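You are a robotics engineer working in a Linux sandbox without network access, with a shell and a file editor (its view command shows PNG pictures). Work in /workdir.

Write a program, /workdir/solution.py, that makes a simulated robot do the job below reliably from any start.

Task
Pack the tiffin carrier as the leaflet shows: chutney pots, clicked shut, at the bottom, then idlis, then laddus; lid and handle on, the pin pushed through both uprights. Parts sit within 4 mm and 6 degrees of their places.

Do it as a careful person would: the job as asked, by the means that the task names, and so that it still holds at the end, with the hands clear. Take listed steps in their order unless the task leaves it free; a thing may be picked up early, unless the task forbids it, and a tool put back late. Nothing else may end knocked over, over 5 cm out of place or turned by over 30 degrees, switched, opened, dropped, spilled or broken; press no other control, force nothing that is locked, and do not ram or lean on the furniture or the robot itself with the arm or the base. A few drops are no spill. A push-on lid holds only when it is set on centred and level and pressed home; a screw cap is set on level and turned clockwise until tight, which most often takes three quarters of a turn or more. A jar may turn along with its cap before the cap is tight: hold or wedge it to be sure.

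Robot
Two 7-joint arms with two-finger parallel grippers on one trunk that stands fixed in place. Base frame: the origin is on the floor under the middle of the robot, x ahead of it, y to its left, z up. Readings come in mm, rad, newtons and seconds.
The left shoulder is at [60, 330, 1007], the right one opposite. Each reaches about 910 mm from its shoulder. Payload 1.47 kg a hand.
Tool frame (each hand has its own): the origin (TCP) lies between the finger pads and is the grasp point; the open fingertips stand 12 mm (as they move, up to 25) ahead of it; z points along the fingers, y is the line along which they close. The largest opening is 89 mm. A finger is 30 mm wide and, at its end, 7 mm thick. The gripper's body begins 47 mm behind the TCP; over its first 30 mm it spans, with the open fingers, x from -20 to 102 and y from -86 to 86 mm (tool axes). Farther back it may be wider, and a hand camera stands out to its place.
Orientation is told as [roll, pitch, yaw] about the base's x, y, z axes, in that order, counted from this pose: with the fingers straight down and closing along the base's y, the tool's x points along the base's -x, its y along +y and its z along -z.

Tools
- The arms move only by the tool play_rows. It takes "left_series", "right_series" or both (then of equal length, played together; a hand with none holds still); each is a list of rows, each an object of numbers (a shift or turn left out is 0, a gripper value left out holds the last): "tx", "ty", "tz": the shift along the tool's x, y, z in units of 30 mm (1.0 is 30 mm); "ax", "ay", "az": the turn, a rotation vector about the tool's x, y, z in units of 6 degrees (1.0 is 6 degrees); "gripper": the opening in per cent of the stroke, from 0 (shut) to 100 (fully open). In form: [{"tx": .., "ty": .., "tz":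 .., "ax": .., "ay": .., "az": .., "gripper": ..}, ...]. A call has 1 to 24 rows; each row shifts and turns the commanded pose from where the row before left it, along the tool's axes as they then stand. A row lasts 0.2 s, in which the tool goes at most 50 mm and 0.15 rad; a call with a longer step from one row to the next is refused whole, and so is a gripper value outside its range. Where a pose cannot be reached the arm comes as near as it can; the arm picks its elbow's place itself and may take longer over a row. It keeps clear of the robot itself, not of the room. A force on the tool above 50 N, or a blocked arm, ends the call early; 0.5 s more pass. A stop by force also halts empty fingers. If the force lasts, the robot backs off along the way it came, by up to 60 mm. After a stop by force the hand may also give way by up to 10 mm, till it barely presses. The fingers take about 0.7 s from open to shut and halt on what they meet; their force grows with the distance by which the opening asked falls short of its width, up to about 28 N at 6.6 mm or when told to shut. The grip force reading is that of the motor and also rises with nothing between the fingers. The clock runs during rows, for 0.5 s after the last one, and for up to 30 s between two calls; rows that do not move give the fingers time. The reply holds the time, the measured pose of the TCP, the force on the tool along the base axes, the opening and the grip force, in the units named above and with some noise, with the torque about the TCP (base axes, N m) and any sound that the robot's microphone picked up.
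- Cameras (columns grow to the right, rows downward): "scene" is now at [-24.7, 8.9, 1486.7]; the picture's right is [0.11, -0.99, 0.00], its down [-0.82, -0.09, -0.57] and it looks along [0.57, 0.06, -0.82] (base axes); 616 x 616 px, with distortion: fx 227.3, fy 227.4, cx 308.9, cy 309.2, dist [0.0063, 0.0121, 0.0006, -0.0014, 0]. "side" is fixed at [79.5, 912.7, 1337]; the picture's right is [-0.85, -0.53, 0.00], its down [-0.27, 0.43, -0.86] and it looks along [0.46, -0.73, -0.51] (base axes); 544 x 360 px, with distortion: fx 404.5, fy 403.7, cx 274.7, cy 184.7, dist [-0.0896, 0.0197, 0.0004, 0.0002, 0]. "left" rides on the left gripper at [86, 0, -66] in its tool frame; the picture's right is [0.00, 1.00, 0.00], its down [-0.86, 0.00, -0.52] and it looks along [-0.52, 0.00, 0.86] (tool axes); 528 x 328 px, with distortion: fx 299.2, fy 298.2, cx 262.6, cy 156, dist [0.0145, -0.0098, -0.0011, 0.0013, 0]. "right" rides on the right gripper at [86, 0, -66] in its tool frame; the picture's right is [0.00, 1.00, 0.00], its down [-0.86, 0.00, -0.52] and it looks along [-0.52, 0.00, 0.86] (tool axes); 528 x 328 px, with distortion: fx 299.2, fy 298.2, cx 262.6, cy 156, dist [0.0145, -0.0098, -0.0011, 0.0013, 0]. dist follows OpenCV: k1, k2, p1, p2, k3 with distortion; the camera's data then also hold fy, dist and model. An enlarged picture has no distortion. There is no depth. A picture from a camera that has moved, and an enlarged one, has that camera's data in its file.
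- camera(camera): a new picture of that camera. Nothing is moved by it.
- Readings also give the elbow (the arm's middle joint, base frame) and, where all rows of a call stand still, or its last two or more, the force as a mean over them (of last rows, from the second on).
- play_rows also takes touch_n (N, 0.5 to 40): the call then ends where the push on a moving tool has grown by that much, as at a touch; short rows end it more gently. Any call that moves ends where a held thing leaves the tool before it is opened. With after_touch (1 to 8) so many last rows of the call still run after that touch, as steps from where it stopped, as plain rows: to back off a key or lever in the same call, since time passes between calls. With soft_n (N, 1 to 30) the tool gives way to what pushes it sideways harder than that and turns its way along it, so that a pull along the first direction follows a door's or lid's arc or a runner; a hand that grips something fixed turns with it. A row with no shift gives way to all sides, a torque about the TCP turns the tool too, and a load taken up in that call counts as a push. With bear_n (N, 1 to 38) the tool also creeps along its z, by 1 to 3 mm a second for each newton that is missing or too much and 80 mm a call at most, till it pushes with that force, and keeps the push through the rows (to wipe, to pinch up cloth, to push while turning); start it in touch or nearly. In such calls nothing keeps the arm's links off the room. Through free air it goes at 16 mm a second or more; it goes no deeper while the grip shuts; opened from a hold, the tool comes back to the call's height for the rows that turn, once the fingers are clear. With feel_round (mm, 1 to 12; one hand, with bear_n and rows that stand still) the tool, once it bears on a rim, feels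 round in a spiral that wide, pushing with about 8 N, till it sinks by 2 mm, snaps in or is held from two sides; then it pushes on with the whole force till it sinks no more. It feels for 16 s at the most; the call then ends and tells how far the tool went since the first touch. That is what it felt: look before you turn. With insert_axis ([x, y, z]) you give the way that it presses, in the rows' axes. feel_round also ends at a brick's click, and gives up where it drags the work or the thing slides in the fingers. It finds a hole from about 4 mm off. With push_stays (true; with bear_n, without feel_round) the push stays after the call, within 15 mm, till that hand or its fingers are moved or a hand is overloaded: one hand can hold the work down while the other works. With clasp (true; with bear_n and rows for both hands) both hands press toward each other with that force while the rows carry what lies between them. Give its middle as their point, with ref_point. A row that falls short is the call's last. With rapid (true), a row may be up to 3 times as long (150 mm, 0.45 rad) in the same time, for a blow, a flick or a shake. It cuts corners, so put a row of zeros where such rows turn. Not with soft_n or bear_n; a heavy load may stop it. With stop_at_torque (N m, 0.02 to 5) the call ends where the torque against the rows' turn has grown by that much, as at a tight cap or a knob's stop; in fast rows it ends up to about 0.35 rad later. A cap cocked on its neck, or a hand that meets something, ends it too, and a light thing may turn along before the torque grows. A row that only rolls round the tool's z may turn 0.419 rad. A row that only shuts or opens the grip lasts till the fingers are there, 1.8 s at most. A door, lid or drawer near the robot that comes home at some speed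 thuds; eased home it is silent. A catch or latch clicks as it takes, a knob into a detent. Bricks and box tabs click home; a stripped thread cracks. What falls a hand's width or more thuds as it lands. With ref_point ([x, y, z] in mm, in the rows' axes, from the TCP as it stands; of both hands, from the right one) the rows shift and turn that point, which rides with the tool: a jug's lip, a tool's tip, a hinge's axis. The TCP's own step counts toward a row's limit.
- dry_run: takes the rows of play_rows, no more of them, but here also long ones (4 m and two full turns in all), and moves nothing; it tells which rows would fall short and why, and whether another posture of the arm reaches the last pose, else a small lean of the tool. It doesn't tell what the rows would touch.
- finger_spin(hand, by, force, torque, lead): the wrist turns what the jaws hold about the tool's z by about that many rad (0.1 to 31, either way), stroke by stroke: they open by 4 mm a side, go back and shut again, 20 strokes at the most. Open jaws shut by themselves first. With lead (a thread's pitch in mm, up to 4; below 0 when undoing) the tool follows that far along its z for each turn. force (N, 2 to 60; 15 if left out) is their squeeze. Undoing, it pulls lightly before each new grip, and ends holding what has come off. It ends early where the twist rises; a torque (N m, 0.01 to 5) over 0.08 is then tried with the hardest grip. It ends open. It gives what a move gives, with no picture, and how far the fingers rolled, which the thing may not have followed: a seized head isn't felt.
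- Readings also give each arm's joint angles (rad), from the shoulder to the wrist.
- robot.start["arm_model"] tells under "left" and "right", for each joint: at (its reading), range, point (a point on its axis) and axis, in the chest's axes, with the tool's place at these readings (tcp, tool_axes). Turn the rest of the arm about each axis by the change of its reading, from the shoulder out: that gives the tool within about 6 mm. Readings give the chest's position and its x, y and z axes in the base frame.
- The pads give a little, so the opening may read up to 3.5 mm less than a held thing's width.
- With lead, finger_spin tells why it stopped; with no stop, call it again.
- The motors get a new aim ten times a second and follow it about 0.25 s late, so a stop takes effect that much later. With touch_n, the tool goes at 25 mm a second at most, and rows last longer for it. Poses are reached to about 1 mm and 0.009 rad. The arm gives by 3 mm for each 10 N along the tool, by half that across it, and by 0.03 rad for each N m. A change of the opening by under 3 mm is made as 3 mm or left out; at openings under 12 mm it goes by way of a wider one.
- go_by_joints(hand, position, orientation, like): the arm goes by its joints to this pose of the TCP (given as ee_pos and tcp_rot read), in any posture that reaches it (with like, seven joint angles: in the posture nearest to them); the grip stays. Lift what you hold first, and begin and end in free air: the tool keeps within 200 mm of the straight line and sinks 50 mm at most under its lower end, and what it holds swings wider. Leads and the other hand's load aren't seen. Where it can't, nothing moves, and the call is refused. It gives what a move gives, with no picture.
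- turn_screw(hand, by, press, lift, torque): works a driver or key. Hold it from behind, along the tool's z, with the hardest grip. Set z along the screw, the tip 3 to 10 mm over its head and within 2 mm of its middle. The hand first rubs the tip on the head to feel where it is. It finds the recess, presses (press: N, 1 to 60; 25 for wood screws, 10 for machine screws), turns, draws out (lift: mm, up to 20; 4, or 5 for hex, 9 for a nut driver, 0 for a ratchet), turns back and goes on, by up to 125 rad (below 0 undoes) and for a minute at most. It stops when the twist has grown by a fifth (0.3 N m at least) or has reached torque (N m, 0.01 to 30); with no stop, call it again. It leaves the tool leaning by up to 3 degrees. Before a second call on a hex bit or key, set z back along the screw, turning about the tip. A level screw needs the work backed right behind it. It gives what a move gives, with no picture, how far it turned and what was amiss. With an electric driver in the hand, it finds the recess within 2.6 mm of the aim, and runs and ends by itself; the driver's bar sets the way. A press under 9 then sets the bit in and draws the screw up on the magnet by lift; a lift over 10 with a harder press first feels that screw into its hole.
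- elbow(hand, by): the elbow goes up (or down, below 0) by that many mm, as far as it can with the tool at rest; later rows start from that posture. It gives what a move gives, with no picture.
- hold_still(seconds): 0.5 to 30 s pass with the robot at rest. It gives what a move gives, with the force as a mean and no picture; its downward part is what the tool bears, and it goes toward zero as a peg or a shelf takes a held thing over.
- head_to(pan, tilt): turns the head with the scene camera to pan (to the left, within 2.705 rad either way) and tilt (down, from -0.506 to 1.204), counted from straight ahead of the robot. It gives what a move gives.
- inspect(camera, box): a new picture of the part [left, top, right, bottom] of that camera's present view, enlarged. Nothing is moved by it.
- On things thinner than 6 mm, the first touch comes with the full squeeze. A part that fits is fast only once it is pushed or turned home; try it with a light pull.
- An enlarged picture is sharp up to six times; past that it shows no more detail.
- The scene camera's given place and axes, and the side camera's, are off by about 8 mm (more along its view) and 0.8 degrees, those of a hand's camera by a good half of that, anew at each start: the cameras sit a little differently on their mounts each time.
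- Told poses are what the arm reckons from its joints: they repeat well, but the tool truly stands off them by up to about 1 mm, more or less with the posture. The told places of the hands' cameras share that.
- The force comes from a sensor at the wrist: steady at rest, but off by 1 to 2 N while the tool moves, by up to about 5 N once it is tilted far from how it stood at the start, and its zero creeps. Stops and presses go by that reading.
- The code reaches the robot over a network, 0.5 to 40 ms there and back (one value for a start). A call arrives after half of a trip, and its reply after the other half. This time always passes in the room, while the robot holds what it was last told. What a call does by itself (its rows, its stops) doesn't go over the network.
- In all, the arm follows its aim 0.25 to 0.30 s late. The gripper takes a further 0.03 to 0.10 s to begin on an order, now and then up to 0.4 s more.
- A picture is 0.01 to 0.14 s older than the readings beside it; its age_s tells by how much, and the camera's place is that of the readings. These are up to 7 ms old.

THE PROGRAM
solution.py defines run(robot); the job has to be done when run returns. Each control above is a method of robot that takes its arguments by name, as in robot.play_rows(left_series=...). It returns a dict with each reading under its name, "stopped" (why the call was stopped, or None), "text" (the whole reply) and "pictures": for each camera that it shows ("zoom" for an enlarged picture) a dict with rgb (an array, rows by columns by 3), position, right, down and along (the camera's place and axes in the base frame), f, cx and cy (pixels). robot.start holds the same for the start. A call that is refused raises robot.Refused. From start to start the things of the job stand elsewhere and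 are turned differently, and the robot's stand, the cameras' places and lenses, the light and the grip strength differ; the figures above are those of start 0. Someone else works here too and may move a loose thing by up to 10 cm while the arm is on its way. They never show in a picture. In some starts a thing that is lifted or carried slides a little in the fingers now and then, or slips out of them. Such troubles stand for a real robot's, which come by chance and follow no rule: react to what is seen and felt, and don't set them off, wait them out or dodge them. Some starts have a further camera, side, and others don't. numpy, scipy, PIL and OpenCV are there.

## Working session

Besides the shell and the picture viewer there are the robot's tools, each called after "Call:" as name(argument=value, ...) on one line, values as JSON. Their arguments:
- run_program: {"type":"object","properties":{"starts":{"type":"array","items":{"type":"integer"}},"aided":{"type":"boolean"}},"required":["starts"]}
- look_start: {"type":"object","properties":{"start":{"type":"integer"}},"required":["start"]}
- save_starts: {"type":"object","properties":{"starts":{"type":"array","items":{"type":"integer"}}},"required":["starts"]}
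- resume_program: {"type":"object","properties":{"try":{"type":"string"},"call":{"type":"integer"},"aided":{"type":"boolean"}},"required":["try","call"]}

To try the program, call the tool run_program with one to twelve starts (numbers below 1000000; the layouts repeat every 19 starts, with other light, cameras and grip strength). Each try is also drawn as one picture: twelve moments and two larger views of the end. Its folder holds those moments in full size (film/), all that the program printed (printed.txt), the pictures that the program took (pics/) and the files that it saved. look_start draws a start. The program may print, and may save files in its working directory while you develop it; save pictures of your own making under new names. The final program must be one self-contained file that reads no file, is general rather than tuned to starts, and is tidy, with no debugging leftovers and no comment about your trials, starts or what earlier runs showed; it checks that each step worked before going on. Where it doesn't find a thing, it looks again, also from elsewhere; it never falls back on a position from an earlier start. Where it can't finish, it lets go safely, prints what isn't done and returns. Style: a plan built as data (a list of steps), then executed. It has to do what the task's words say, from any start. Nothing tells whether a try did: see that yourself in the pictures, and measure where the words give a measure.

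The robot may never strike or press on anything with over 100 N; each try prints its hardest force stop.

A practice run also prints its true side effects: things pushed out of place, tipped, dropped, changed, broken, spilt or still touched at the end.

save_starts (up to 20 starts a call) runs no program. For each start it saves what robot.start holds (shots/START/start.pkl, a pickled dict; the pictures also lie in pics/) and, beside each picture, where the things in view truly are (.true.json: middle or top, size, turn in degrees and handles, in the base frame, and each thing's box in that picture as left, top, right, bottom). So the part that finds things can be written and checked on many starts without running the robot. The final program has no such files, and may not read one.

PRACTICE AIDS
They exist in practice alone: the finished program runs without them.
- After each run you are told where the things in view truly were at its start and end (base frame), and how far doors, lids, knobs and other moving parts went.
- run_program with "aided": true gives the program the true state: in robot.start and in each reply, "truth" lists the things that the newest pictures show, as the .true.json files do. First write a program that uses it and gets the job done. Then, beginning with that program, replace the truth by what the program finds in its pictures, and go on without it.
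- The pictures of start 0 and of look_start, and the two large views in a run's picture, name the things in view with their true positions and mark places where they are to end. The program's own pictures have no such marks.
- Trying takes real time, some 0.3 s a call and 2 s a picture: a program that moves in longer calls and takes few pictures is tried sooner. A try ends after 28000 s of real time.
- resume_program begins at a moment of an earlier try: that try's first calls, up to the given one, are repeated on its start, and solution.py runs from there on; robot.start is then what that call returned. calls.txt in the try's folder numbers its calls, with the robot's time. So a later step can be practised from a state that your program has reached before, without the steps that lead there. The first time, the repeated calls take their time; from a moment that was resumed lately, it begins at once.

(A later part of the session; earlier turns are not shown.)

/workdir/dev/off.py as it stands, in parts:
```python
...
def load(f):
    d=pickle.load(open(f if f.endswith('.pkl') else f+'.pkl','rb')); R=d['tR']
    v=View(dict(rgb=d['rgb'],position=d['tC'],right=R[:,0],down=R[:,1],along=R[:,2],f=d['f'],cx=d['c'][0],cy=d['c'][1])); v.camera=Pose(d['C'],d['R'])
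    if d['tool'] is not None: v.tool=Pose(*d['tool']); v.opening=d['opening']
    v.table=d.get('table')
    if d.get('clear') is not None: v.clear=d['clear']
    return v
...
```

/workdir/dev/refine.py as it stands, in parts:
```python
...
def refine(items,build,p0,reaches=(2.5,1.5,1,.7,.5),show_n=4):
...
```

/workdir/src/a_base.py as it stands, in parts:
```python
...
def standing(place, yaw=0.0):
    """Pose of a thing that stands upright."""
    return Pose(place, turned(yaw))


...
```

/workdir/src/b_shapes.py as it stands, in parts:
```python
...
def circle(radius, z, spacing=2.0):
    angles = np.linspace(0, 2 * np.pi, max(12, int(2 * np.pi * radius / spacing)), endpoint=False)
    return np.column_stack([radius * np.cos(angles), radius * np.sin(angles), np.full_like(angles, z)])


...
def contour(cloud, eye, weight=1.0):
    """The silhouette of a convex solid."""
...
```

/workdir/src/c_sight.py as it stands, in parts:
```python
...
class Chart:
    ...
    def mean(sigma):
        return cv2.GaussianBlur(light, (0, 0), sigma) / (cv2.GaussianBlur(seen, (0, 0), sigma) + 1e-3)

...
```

View /tmp/a.png

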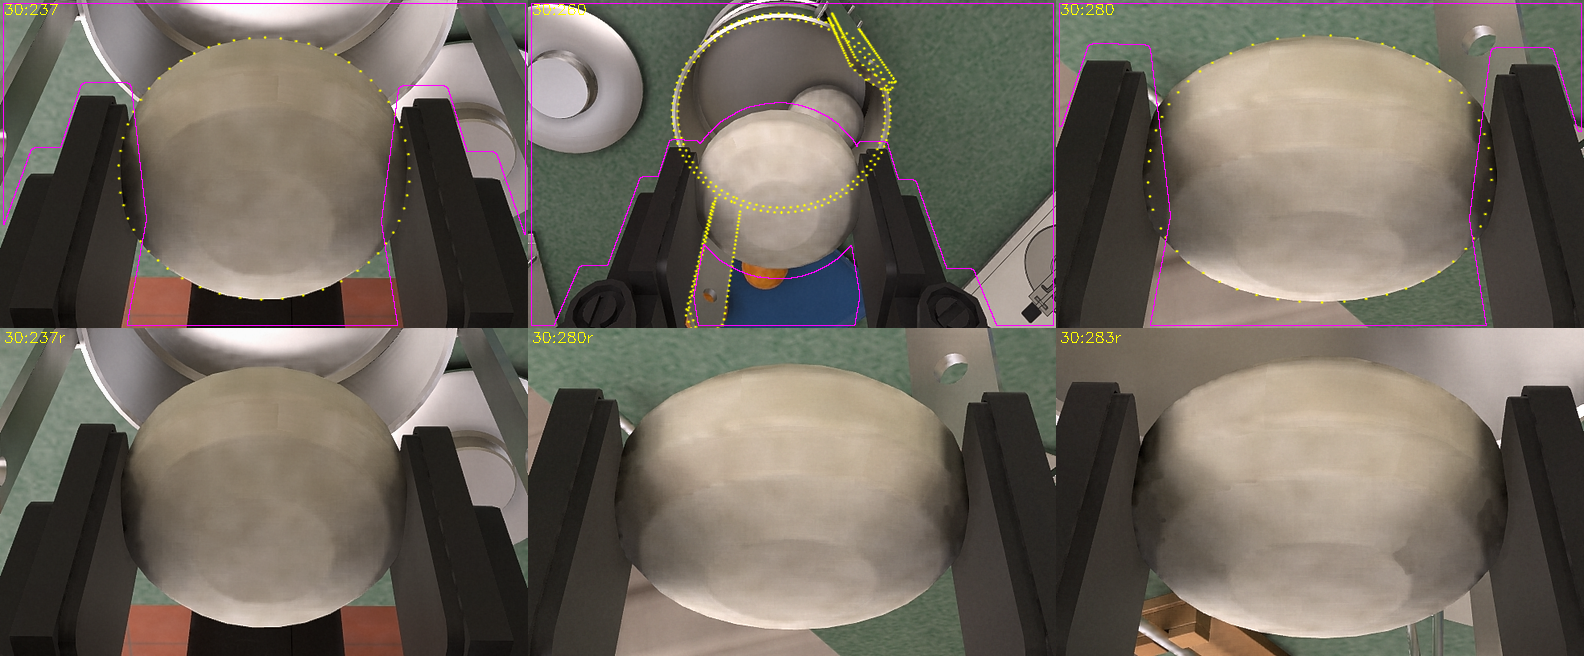

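```bash
cd /workdir; cat > /tmp/r1.py <<'EOF'
exec(open('/workdir/dev/refine.py').read())
np.set_printoptions(precision=1,suppress=True,linewidth=200)
def items_for(kind,pattern):
    items=[]
    for f in sorted(glob.glob(f'/workdir/runs/{pattern}/v/*.pkl')):
        d=pickle.load(open(f,'rb')); T=d.get('truth')
        if not T or d['tool'] is None: continue
        T=T['things'] if isinstance(T,dict) else T
        for (name,_),P in d['fits'].items():
            if name in (kind+'_held','<lambda>'):
                t=min(T,key=lambda t:np.linalg.norm(t['centre']-P.mean(0)))
                if kind in t['name']: items.append((load(f),standing([*t['centre'][:2],t['foot_top_z'][0]]),(.4,.4,.3,0,0,0)))
    return items
if __name__=='__main__':
    items=items_for('idli','033_*'); print(len(items))
    def build(r0,r1,z1,r2,z2,r3,z3,r4,z4):
        cloud=np.vstack([circle(r,z,3.) for r,z in ((r0,0),(r1,z1),(r2,z2),(r3,z3),(r4,z4))])
        return lambda eye:contour(cloud,eye)
    refine(items,build,dict(r0=17,r1=23,z1=5,r2=23.5,z2=12,r3=20.5,z3=19,r4=11,z4=23),reaches=(1.5,1,.7,.5,.4),show_n=6)
EOF
time python3 /tmp/r1.py
```

```text
24
{'r0': 16.64, 'r1': 23.38, 'z1': 6.47, 'r2': 23.61, 'z2': 13.98, 'r3': 21.46, 'z3': 17.66, 'r4': 11.16, 'z4': 22.88}
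support [ 99.  94.  96.  94.  95.  79.  85.  66.  97.  79.  81.  97. 100.  89.  98. 100. 100.  92.  90.  75.  99.  95.  94.  88.]
moved [ 0.6 -0.4  1.6] [ 0.1 -0.4 -0.5] [ 0.3 -0.4 -1. ] [-0.6 -0.9  0.1] [ 0.7 -1.   1.3] [ 0.9 -0.8 -0.1] [ 1.2 -1.4 -1.1] [ 0.7 -0.3 -0.6] [-0.1 -0.8 -0.5] [-0.1 -0.2  0.1] [ 0.9 -0.8  0.2] [ 0.2 -1.4 -0.1] [ 1.  -0.2  1.7] [-1.1 -0.4  0.1] [-0.9  0.1 -0.2] [-0.5  0.5  0.8] [ 0.6 -0.1  2.4] [ 0.2 -0.6  0.4] [ 0.1 -0.5 -0.6] [ 0.5 -0.1  0.3] [-0.2 -0.5  0.3] [-0.1 -0.7  0.6] [-0.2 -0.7  0.9] [ 0.  -0.9  0.7]
real	0m4.798s
user	0m6.256s
sys	0m0.153s
```

View /tmp/a.png

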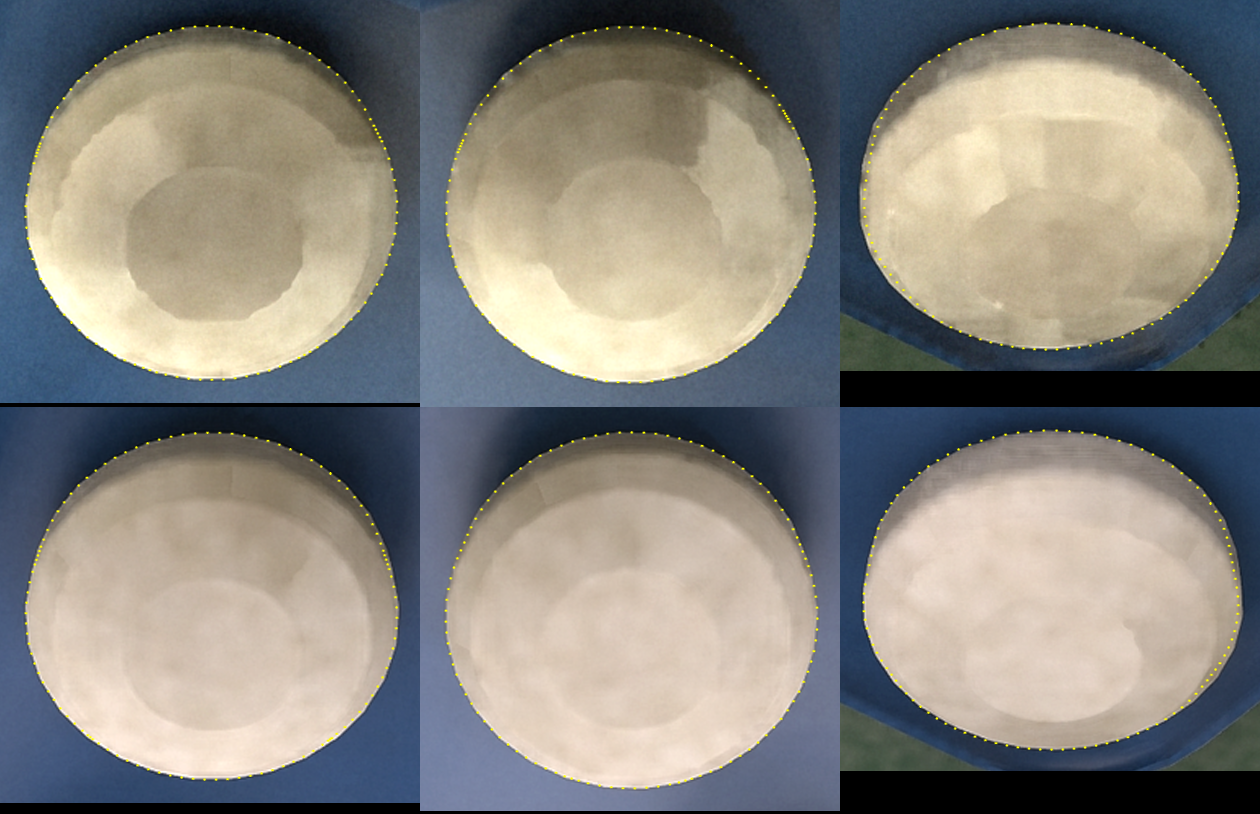

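```bash
cd /workdir; ls; wc -l src/*.py; cat src/a_base.py
```

```text
dev
pics
runs
shots
solution.py
src
start0
  321 src/a_base.py
  262 src/b_shapes.py
  329 src/c_sight.py
  158 src/d_scan.py
  191 src/e_world.py
  187 src/f_plan.py
  476 src/g_job.py
 1924 total
"""Packs a tiffin carrier as its leaflet shows.

The head camera surveys the table, the hand cameras (calibrated on the table's speckle) measure
each part, and a list of steps is carried out, each checked by sight and by touch.
Units are mm, degrees and newtons, in the robot's base frame unless something else is said.
"""
import functools
import itertools
from dataclasses import dataclass, field

import cv2
import numpy as np
from scipy.optimize import least_squares
from scipy.spatial.transform import Rotation


class Trouble(Exception):
    """A step did not go as it should."""


# ---------------------------------------------------------------- geometry

UP = np.array([0.0, 0.0, 1.0])
FINGERS_DOWN = np.diag([-1.0, 1.0, -1.0])


def wrap(angle, period=360.0):
    return (angle + period / 2) % period - period / 2


def heading(angle):
    return np.array([np.cos(np.radians(angle)), np.sin(np.radians(angle)), 0.0])


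def bearing(vector):
    return np.degrees(np.arctan2(vector[1], vector[0]))


def unit(vector):
    return vector / np.linalg.norm(vector, axis=-1, keepdims=True)


def apart(a, b):
    """Distance between two places as seen from above."""
    return float(np.hypot(a[0] - b[0], a[1] - b[1]))


def turned(yaw=0.0, pitch=0.0, roll=0.0):
    return Rotation.from_euler("xyz", [roll, pitch, yaw], degrees=True).as_matrix()


@dataclass
class Pose:
    """A place p and axes R (columns). `a * b` chains poses, `a(points)` carries points over."""
    p: np.ndarray
    R: np.ndarray = field(default_factory=lambda: np.eye(3))

    def __post_init__(self):
        self.p = np.array(self.p, float)

    def __mul__(self, other):
        return Pose(self.p + self.R @ other.p, self.R @ other.R)

    def __call__(self, points):
        return self.p + np.asarray(points, float) @ self.R.T

    def inverse(self):
        back = np.linalg.inv(self.R)
        return Pose(-back @ self.p, back)

    def shifted(self, by):
        return Pose(self.p + by, self.R)

    def raised(self, by):
        return self.shifted(by * UP)

    def toward(self, other, share):
        turn = Rotation.from_matrix(self.R.T @ other.R).as_rotvec()
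        return Pose(self.p + share * (other.p - self.p), self.R @ Rotation.from_rotvec(share * turn).as_matrix())

    def angle_to(self, other):
        return np.degrees(Rotation.from_matrix(self.R.T @ other.R).magnitude())

    @property
    def yaw(self):
        return bearing(self.R[:, 0])

    @property
    def tilt(self):
        return np.degrees(np.arccos(min(1.0, abs(self.R[2, 2]))))


def standing(place, yaw=0.0):
    """Pose of a thing that stands upright."""
    return Pose(place, turned(yaw))


def tool_pose(place, yaw, lean=0.0, roll=0.0):
    """Fingers down and turned by yaw; a positive lean lifts the hand camera."""
    return Pose(place, turned(yaw, lean, roll) @ FINGERS_DOWN)


def tool_angles(pose):
    """Yaw, lean and roll of a tool pose."""
    return Rotation.from_matrix(pose.R @ FINGERS_DOWN).as_euler("xyz", degrees=True)[::-1]


# ---------------------------------------------------------------- the hand and the arm

STROKE = 88.9
GAZE = np.array([-0.517, 0.0, 0.856]) / np.hypot(0.517, 0.856)
LENS = Pose([86.25, 0.0, -65.5], np.column_stack([[0, 1, 0], np.cross(GAZE, [0, 1, 0]), GAZE]))   # in the tool frame
UPPER_ARM, FOREARM, FOREARM_CRANK = 297.7, 351.2, 12.75
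WRIST_BACK, WRIST_SIDE = 247.0, 76.0


def tip_ahead(opening):
    """How far the fingertips stand ahead of the TCP; the fingers swing on 55 mm links."""
    return np.sqrt(55.0 ** 2 - (opening / 2 - 9.0) ** 2) - 30.0


def viewpoint(target, distance, yaw, lean):
    """The tool pose whose camera looks at target from that distance."""
    pose = tool_pose(target, yaw, lean)
    return pose.shifted(-pose.R @ LENS([0, 0, distance]))


def per_cent(opening):
    return float(np.clip(100.0 * opening / STROKE, 0, 100))


def gently(rows):
    """The shares of a way at which its rows end, with shorter rows at the start and at the end."""
    count = max(1, int(np.ceil(rows)))
    steps = np.ones(count) if count < 2 else np.array([0.4, 0.8] + [1.0] * (count - 2) + [0.8, 0.4])
    return np.cumsum(steps) / steps.sum()


class Arm:
    """One arm: what it can reach, and its moves."""

    def __init__(self, robot, readings, side):
        self.robot, self.readings, self.side = robot, readings, side
        model = robot.start["arm_model"][side]
        chest = Pose(readings["chest position"], np.array(readings["chest axes"]).T)
        self.shoulder = chest(model["point"][1])
        self.sense = np.sign(model["axis"][6][2])
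        self.aim = self.pose

    def reading(self, name):
        return np.array(self.readings[f"{self.side}_{name}"], float)

    @property
    def pose(self):
        roll, pitch, yaw = np.degrees(self.reading("tcp_rot"))
        return tool_pose(self.reading("ee_pos"), yaw, pitch, roll)

    @property
    def width(self):
        return float(self.reading("width"))

    @property
    def squeeze(self):
        return float(self.reading("gripper_force"))

    def twist(self, pose):
        """The tool's yaw counted from the middle of the last joint's range."""
        return wrap(tool_angles(pose)[0] - bearing(pose.p - self.shoulder) - 180.0)

    def slack(self, pose):
        """How easily the arm reaches a pose with its elbow up: below 0 it does not."""
        z = pose.R[:, 2]
        hub = pose.p - WRIST_BACK * z - self.shoulder
        out = unit(hub * [1, 1, 0])
        ahead = unit(out - (out @ z) * z)
        wrist = hub - WRIST_SIDE * ahead
        span = np.linalg.norm(wrist)
        stretch = UPPER_ARM + FOREARM - span - 8.0
        fold = span - 175.0
        if min(stretch, fold) < 0:
            return min(stretch, fold)
        corner = np.arccos((span ** 2 + FOREARM ** 2 - UPPER_ARM ** 2) / (2 * span * FOREARM))
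        slope = np.arcsin(wrist[2] / span) - corner - np.radians(FOREARM_CRANK)
        forearm = np.cos(slope) * out + np.sin(slope) * UP
        bend = np.degrees(np.arctan2(forearm @ ahead, forearm @ z))
        skew = np.degrees(np.arctan2(forearm @ np.cross(z, ahead), abs(forearm @ ahead) + 0.2))
        last = np.degrees(np.arctan2(pose.R[:, 0] @ np.cross(z, ahead), pose.R[:, 0] @ ahead))
        return min(stretch, fold, 2 * (bend - 8.0), 2 * (45.0 - abs(skew)),
                   2 * (158.0 - abs(last) - 0.5 * abs(skew)))

    def within_reach(self, pose):
        """The pose, drawn toward the shoulder as far as the arm's length demands."""
        inward = unit((self.shoulder - pose.p) * [1, 1, 0])
        drawn = (pose.shifted(by * inward) for by in range(0, 120, 3))
        return next((nearer for nearer in drawn if self.slack(nearer) > 2.0), pose)

    def between(self, start, goal, speed, twist):
        """Rows along the straight way, gentle at both ends, that turn the last joint by that twist."""
        first, last = tool_angles(start), tool_angles(goal)
        swing = wrap(bearing(goal.p - self.shoulder) - bearing(start.p - self.shoulder))
        change = np.array([twist + swing, last[1] - first[1], last[2] - first[2]])
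        rows = max(np.linalg.norm(goal.p - start.p) / (0.2 * speed), np.linalg.norm(change) / min(7.5, speed / 18.0))
        return [tool_pose(start.p + s * (goal.p - start.p), *(first + s * change)) for s in gently(rows)]

    def route(self, *goals, speed=200.0):
        """Rows that lead from goal to goal in straight lines."""
        joint = self.sense * np.degrees(self.reading("joint angles")[6])
        rows, twist = [self.aim], joint + wrap(self.twist(self.aim) - joint)
        for goal in goals:
            change = self.twist(goal) - twist
            change = wrap(change) if abs(wrap(change)) < 15.0 else change
            rows += self.between(rows[-1], goal, speed, change)
            twist += change
        return rows[1:]

    def call(self, control, **arguments):
        try:
            reply = getattr(self.robot, control)(**arguments)
        except self.robot.Refused as refusal:
            raise Trouble(f"{control} was refused: {refusal}") from refusal
        self.readings.update(reply)
        return reply

    def play(self, rows, **options):
        return self.call("play_rows", **{f"{self.side}_series": rows}, **options)

    def follow(self, poses, opening=None, **options):
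        """Goes through the poses, one a row. Returns why it stopped early, or None."""
        while poses:
            batch, rows = poses[:24], []
            for before, after in zip([self.aim] + batch, batch):
                step = before.inverse() * after
                turn = Rotation.from_matrix(step.R).as_rotvec(degrees=True)
                values = map(float, [*(step.p / 30.0), *(turn / 6.0)])
                rows.append(dict(zip(("tx", "ty", "tz", "ax", "ay", "az"), values)))
            if opening is not None:
                rows[0]["gripper"], opening = per_cent(opening), None
            stopped = self.play(rows, **options)["stopped"]
            goal, now = batch[-1], self.pose
            off, askew = np.linalg.norm(now.p - goal.p), now.angle_to(goal)
            self.aim = now if stopped or off > 2.0 or askew > 1.0 else goal.toward(now, 0.3)
            if stopped and "left the tool" in stopped and self.squeeze > 0.7 and self.width > 2.0:
                poses = poses[1 + int(np.argmin([np.linalg.norm(p.p - now.p) + 5 * p.angle_to(now) for p in batch])):]
            elif stopped or off > 8.0 or askew > 3.0:
                return stopped or "the arm fell short"
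            else:
                poses = poses[24:]
        return None

    def drive(self, poses, opening=None):
        """A move that is expected to meet nothing."""
        stopped = self.follow(poses, opening)
        if stopped:
            raise Trouble(f"the {self.side} hand was stopped on its way: {stopped}")

    def go(self, *goals, speed=200.0, opening=None):
        self.drive(self.route(*goals, speed=speed), opening)

    def settle(self, goal):
        """Goes to a pose nearby, as exactly as the arm can."""
        for _ in range(2):
            if np.linalg.norm(self.aim.p - goal.p) > 0.6 or self.aim.angle_to(goal) > 0.3:
                self.go(goal, speed=60.0)

    def feel(self, goal, force=4.0, beyond=0.0, via=()):
        """Goes to a pose, and that far beyond it, till it touches. Returns how far short of it it stayed."""
        stretch = goal.p - [self.aim, *via][-1].p
        way = unit(stretch)
        near = goal.shifted(-way * min(5.0, 0.8 * np.linalg.norm(stretch)))
        last = [near.shifted(s * (goal.p + beyond * way - near.p)) for s in np.linspace(0, 1, 4 + int(beyond / 1.5))[1:]]
        stopped = self.follow(self.route(*via, near, speed=60.0) + last, touch_n=force)
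        if stopped and "as much as was asked" not in stopped:
            raise Trouble(f"the {self.side} hand was stopped: {stopped}")
        return float((goal.p - self.pose.p) @ way)

    def strain(self, by, rows=2):
        """Shifts the commanded pose of a tool that bears on something. Returns the reply's text."""
        step = self.aim.R.T @ by / (30.0 * rows)
        return self.play([dict(zip(("tx", "ty", "tz"), map(float, step)))] * rows + [{}] * 2)["text"]

    def press(self, limit):
        """Bears straight down till something snaps, with about that force at most. Returns whether it snapped."""
        start, free = self.pose.p[2], self.reading("force")
        downward = 0.5 * unit((self.shoulder - self.pose.p) * [1, 1, 0]) - UP      # a pushing arm spreads outward
        strained, force, snapped = np.zeros(3), np.zeros(3), False
        while not snapped and force[2] < limit and start - self.pose.p[2] < 4.5 and strained[2] > -35.0:
            step = (5.0 if force[2] < 9.0 else 2.0) * downward + 0.5 * force * [1, 1, 0]
            snapped = "snap" in self.strain(step)
            strained, force = strained + step, self.reading("force") - free
        snapped |= "snap" in self.strain(-strained - max(start - self.pose.p[2] - 1.0, 0.0) * UP, 5)
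        self.aim = self.pose
        return snapped

    def swing_up(self, height):
        """Lifts the whole arm about its shoulder, and a little outward, till the tool is that high."""
        rows = [self.aim]
        while rows[-1].p[2] < height:
            across = unit(np.cross(rows[-1].p - self.shoulder, UP))
            outward = np.sign(self.shoulder[1]) * (len(rows) < 5) * UP
            turn = Rotation.from_rotvec(1.5 * (across + outward), degrees=True).as_matrix()
            rows.append(Pose(self.shoulder, turn) * rows[-1].shifted(-self.shoulder))
        self.drive(rows[1:])

    def tuck(self):
        """Brings the elbow back up where it has swung out."""
        for _ in range(3):
            across = np.cross(UP, unit((self.pose([0, 0, -WRIST_BACK]) - self.shoulder) * [1, 1, 0]))
            if abs(across @ (self.reading("elbow") - self.shoulder)) < 70.0:
                return
            self.call("elbow", hand=self.side, by=100.0)
            self.aim = self.pose

    def grip(self, opening, wait=0):
        self.play([{"gripper": per_cent(opening)}] + [{}] * wait)

    def force(self):
        """The mean force on the tool at rest."""
        self.call("hold_still", seconds=0.5)
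        return self.reading("force")
```

```bash
cd /workdir; cat src/b_shapes.py
```

```text
# ---------------------------------------------------------------- the parts

TIN_OUTER, TIN_INNER, TIN_HEIGHT, TIN_FLOOR, TIN_PITCH = 58.5, 55.7, 48.0, 4.0, 44.0
FRAME_DISC, FRAME_FLOOR, FRAME_HEIGHT = 60.0, 4.0, 180.0
UPRIGHT, UPRIGHT_THICKNESS, HOLE_HEIGHT = 62.0, 3.0, 162.5
POT_RADIUS, POT_HEIGHT, CAP_RADIUS, CAP_HEIGHT = 22.0, 30.0, 24.85, 9.0
LID_RADIUS, KNOB_RADIUS, LID_HEIGHT = 58.7, 24.0, 19.0
BAR_HEIGHT, BAR_RADIUS = 50.0, 9.2
PIN_KNOB, PIN_TIP = 12.0, 162.0                # along the pin from the middle of its knob
IDLI_RADIUS, IDLI_HEIGHT, LADDU_RADIUS, LADDU_HEIGHT = 24.0, 23.0, 19.0, 35.0
TRAY = np.array([121.0, 76.0, 12.0])
LEAFLET = np.array([150.0, 211.0, 260.0])      # how far it leans back, half its width, its height


def stroke(*corners, weight=1.0, spacing=1.5):
    """Outline samples along straight lines; each row is a point, a direction and a weight."""
    corners = np.array(corners, float)
    lines = np.diff(corners, axis=0)
    lengths = np.linalg.norm(lines, axis=1)
    counts = np.maximum(np.round(lengths / spacing), 1).astype(int)
    line = np.repeat(np.arange(len(lines)), counts)
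    share = (np.arange(len(line)) - (np.cumsum(counts) - counts)[line] + 0.5) / counts[line]
    return np.column_stack([corners[line] + share[:, None] * lines[line], unit(lines)[line], weight * (lengths / counts)[line]])


def circle(radius, z, spacing=2.0):
    angles = np.linspace(0, 2 * np.pi, max(12, int(2 * np.pi * radius / spacing)), endpoint=False)
    return np.column_stack([radius * np.cos(angles), radius * np.sin(angles), np.full_like(angles, z)])


def ring(radius, z, weight=1.0):
    points = circle(radius, z)
    return np.column_stack([points, np.cross(UP, points) / radius, np.full(len(points), 2.0 * weight)])


def facing(samples, eye, sign=1):
    """The samples on that side of a round thing which faces the eye (or, with sign -1, faces away)."""
    flat = samples[:, :2]
    return samples[sign * np.sum(flat * (eye[:2] - flat), 1) > 0]


def beside_drum(samples, eye, radius, top):
    """The samples that an upright drum about the origin does not hide."""
    points = samples[:, :3]
    way = (eye - points)[:, :2] * np.clip((top - points[:, 2:]) / np.maximum(eye[2] - points[:, 2:], 1e-3), 0, 1)
    along = np.clip(-np.sum(points[:, :2] * way, 1) / (np.sum(way ** 2, 1) + 1e-9), 0, 1)
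    return samples[(np.linalg.norm(points[:, :2] + along[:, None] * way, axis=1) > radius) | (points[:, 2] > top)]


def through_mouth(samples, eye, radius, top):
    """The samples that are seen through the round mouth of a vessel."""
    points = samples[:, :3]
    crossing = points + (eye - points) * (top - points[:, 2:]) / (eye[2] - points[:, 2:])
    return samples[np.linalg.norm(crossing[:, :2], axis=1) < radius]


def contour(cloud, eye, weight=1.0):
    """The silhouette of a convex solid."""
    ahead = unit(cloud.mean(0) - eye)
    right = unit(np.cross(ahead, np.eye(3)[np.abs(ahead).argmin()]))
    rays = cloud - eye
    flat = 1e3 * np.column_stack([rays @ right, rays @ np.cross(ahead, right)]) / (rays @ ahead)[:, None]
    order = cv2.convexHull(flat.astype(np.float32), returnPoints=False).ravel()
    return stroke(*cloud[np.append(order, order[0])], weight=weight)


def slab(corners, thickness, eye, weight=1.0):
    """The visible edges of a convex plate; thickness is the vector from one face to the other."""
    front, thickness = np.array(corners, float), np.array(thickness, float)
    edges = np.roll(front, -1, 0) - front
    outward = np.cross(edges, thickness)
    outward *= np.sign(np.sum(outward * (front - front.mean(0)), 1))[:, None]
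    side_seen = np.sum(outward * (eye - front), 1) > 0
    rows = []
    for face, normal in ((front, -thickness), (front + thickness, thickness)):
        face_seen = normal @ (eye - face[0]) > 0
        rows += [stroke(a, a + edge, weight=weight) for a, edge, seen in zip(face, edges, side_seen) if seen or face_seen]
    return np.vstack(rows + [stroke(a, a + thickness, weight=weight)
                             for a, seen in zip(front, side_seen | np.roll(side_seen, 1)) if seen])


def drum(radius, bottom, top, spacing=4.0):
    """Points on the wall of an upright drum."""
    return np.vstack([circle(radius, z, spacing) for z in np.linspace(bottom, top, int((top - bottom) / spacing) + 2)])


def roller(radius, first, last, z=0.0):
    """Points on the wall of a drum that lies along x."""
    return drum(radius, first, last, 2.5)[:, ::-1] + z * UP


def block(low, high, spacing=4.0):
    """Points that fill a box."""
    axes = [np.linspace(a, b, int(abs(b - a) / spacing) + 2) for a, b in zip(low, high)]
    return np.stack(np.meshgrid(*axes), -1).reshape(-1, 3)


def bun(radius, height, fullness):
    """Points on a round piece of food."""
    levels = [circle(1.0, np.sin(a), 0.17) * [np.cos(a) ** fullness, np.cos(a) ** fullness, 1]
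              for a in np.linspace(-1.5, 1.5, 19)]
    return np.vstack(levels) * [radius, radius, height / 2] + height / 2 * UP


def rounded_rectangle(half_x, half_y, radius, z):
    angles = np.radians(np.arange(7.5, 360, 15))
    arcs = np.column_stack([np.cos(angles), np.sin(angles)])
    flat = np.sign(arcs) * [half_x - radius, half_y - radius] + radius * arcs
    return np.column_stack([flat, np.full(len(flat), z)])


def rim_outline(eye):
    return np.vstack([ring(TIN_OUTER, TIN_HEIGHT), facing(ring(TIN_INNER, TIN_HEIGHT, 0.7), eye),
                      facing(ring(TIN_INNER, TIN_HEIGHT - 0.7, 0.7), eye, -1)])


def lug_outline(eye):
    plates = [slab([[sx * 58.5, y, 24], [sx * 67, y, 24], [sx * 67, y, 40], [sx * 58.5, y, 40]], [0, 1.6, 0], eye)
              for sx in (-1, 1) for y in (-11.0, 9.4)]
    samples = beside_drum(np.vstack(plates), eye, TIN_OUTER, TIN_HEIGHT)
    return samples[(samples[:, 2] > 39.9) | (np.abs(samples[:, 0]) > 66.9)]


def tin_outline(eye):
    floor = through_mouth(ring(53.0, TIN_FLOOR, 0.2), eye, TIN_INNER, TIN_HEIGHT)
    return np.vstack([rim_outline(eye), floor, lug_outline(eye)])


def upright_outline(eye, above=FRAME_FLOOR):
    """The frame's two uprights, from that height up."""
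    profile = [(-8, above), (8, above), (8, 173), (3, FRAME_HEIGHT), (-3, FRAME_HEIGHT), (-8, 173)]
    samples = np.vstack([slab([[x - UPRIGHT_THICKNESS / 2, y, z] for y, z in profile], [UPRIGHT_THICKNESS, 0, 0], eye)
                         for x in (-UPRIGHT, UPRIGHT)])
    samples[:, 6] *= np.where(samples[:, 2] > 172.0, 2.0, 0.35)
    return samples[samples[:, 2] > above + 0.1]


def disc_outline(_eye):
    return ring(FRAME_DISC, FRAME_FLOOR)


def frame_outline(eye):
    return np.vstack([disc_outline(eye), upright_outline(eye)])


def pot_outline(eye):
    wall = contour(SOLIDS["pot"][0], eye)
    wall[wall[:, 2] < POT_HEIGHT - 0.1, 6] *= 0.5
    chutney = through_mouth(ring(19.7, 24.5, 0.7), eye, POT_RADIUS - 1.0, POT_HEIGHT)
    return np.vstack([wall, facing(ring(POT_RADIUS - 1.0, POT_HEIGHT), eye), chutney])


def cap_outline(eye):
    return np.vstack([contour(SOLIDS["cap"][0], eye), facing(ring(CAP_RADIUS, CAP_HEIGHT - 1.0, 0.3), eye),
                      ring(20.0, CAP_HEIGHT, 0.4)])


def lid_outline(eye):
    edge = beside_drum(ring(LID_RADIUS, 6.0), eye, KNOB_RADIUS, LID_HEIGHT)
    return np.vstack([edge, ring(KNOB_RADIUS - 1.1, LID_HEIGHT), facing(ring(KNOB_RADIUS, 10.0, 0.5), eye)])


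def plate_outline(_eye):
    """The top of the handle's plate with its two slots."""
    def oblong(x0, x1, y, weight):
        return stroke(*[[x, side * y, 3.0] for x, side in ((x0, -1), (x1, -1), (x1, 1), (x0, 1), (x0, -1))], weight=weight)

    return np.vstack([oblong(-69, 69, 15, 1.0), oblong(59.4, 64.6, 9, 1.5), oblong(-64.6, -59.4, 9, 1.5)])


def handle_outline(eye):
    return np.vstack([plate_outline(eye), contour(SOLIDS["handle"][1], eye)])


def shaft_outline(eye):
    samples = contour(SOLIDS["pin"][1], eye)
    return samples[samples[:, 0] > PIN_KNOB + 4]


def pin_outline(eye):
    return np.vstack([contour(SOLIDS["pin"][0], eye, 2.0), shaft_outline(eye)])


def tray_outline(_eye):
    corners = rounded_rectangle(*TRAY[:2], 18.0, TRAY[2])
    return stroke(*corners, corners[0], spacing=3.0)


def leaflet_outline(_eye):
    back, side, top = LEAFLET
    return stroke([back / 3, -side, top / 3], [0, -side, 0], [0, side, 0], [back / 3, side, top / 3], spacing=4.0)


def silhouette(kind):
    return lambda eye: contour(SOLIDS[kind][0], eye)


SOLIDS = {
    "frame": [drum(FRAME_DISC, 0, FRAME_FLOOR)]
    + [block([x - 1.5, -8, 0], [x + 1.5, 8, FRAME_HEIGHT]) for x in (-UPRIGHT, UPRIGHT)],
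    "tin": [np.vstack([drum(TIN_OUTER, 0, TIN_HEIGHT), drum(TIN_INNER, 20, TIN_HEIGHT, 3.0)])]
    + [block([x, -11, 24], [x + 8, 11, 40]) for x in (-67, 59)],
    "pot": [np.vstack([drum(POT_RADIUS, 25, POT_HEIGHT, 2.0), drum(20.8, 0, 20)])],
    "cap": [drum(CAP_RADIUS, 0, CAP_HEIGHT - 1.0, 2.0)],
    "idli": [bun(IDLI_RADIUS, IDLI_HEIGHT, 0.38)],
    "laddu": [bun(LADDU_RADIUS, LADDU_HEIGHT, 0.76)],
    "lid": [np.vstack([drum(LID_RADIUS, 0, 6), circle(42, 9, 5)]), drum(KNOB_RADIUS, 10, LID_HEIGHT)],
    "handle": [block([-69, -15, 0], [69, 15, 3]), roller(BAR_RADIUS, -30, 30, BAR_HEIGHT)]
    + [block([x - 2, -12, 3], [x + 2, 12, BAR_HEIGHT]) for x in (-44, 44)],
    "pin": [roller(7.6, -PIN_KNOB, PIN_KNOB),
            np.vstack([roller(2.3, PIN_KNOB, PIN_TIP - 4), roller(0.6, PIN_TIP - 0.1, PIN_TIP)])],
    "tray": [tray_outline(None)[:, :3]],
    "wall": [block([-400, 0, 0], [400, 0, 420], 12.0)],
    "leaflet": [block([0, -1, 0], [1, 1, 0], 0.04) @ [LEAFLET * [1, 0, 1], LEAFLET * [0, 1, 0], [0, 0, 0]]],
}
OUTLINES = {
    "frame": frame_outline, "tin": tin_outline, "pot": pot_outline, "cap": cap_outline,
    "idli": silhouette("idli"), "laddu": silhouette("laddu"), "lid": lid_outline, "handle": handle_outline,
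    "pin": pin_outline, "tray": tray_outline, "leaflet": leaflet_outline,
}
TWO_PARTS = {"tin": (rim_outline, lug_outline), "frame": (disc_outline, upright_outline)}
FOOD = ("idli", "laddu")
SMALL = ("pot", "cap", *FOOD)
ROUND = (*SMALL, "lid")


def finger_boxes(opening):
    """The moving parts of the gripper in the tool frame, each as its lowest and highest corner."""
    half, tip = opening / 2, tip_ahead(opening)
    parts = [(15.5, half, half + 6.7, tip - 40, tip), (8, half, half + 14, tip - 40, tip - 7),
             (14, half - 4, half + 17, tip - 56, tip - 38), (10, half, half + 28, tip - 66, tip - 52),
             (6, half, half + 46, tip - 84, tip - 62)]
    return np.array([[[-x, min(side * y0, side * y1), z0], [x, max(side * y0, side * y1), z1]]
                     for x, y0, y1, z0, z1 in parts for side in (-1, 1)])


BODY_BOXES = np.array([                        # the rest of the hand: body, flange, camera, its stalk, cable box
    [[-24, -52, -70], [29.5, 52, -49]], [[-27, -50, -90], [31, 50, -70]], [[-32, -48, -115], [33.5, 48, -90]],
    [[-38, -46, -290], [38, 46, -115]], [[72, -15, -104], [110, 15, -65]], [[33, -12, -130], [85, 12, -88]],
    [[-59, -16, -120], [-33, 16, -83]]])


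def finger_outline(opening):
    """The silhouette of the two fingertips, as their own camera sees it."""
    half, tip = opening / 2, tip_ahead(opening)

    def plate(half_x, radius, end, y0, y1):
        flat = rounded_rectangle(half_x, 30.0, radius, 0.0)
        return np.vstack([np.column_stack([flat[:, 0], np.full(len(flat), y), flat[:, 1] + end - 30]) for y in (y0, y1)])

    def outline(eye):
        rows = []
        for side in (-1, 1):
            rubber = contour(plate(15.0, 3.0, tip - 1, side * half, side * (half + 1.5)), eye)
            metal = contour(plate(16.0, 4.0, tip, side * (half + 1.5), side * (half + 6.5)), eye)
            rows.append(rubber[(np.abs(rubber[:, 1]) < half + 0.1) & (rubber[:, 2] > tip - 25)])
            rows.append(metal[(np.abs(metal[:, 1]) > half + 1.6) & (metal[:, 2] > tip - 14)])
        return np.vstack(rows)

    return outline
```

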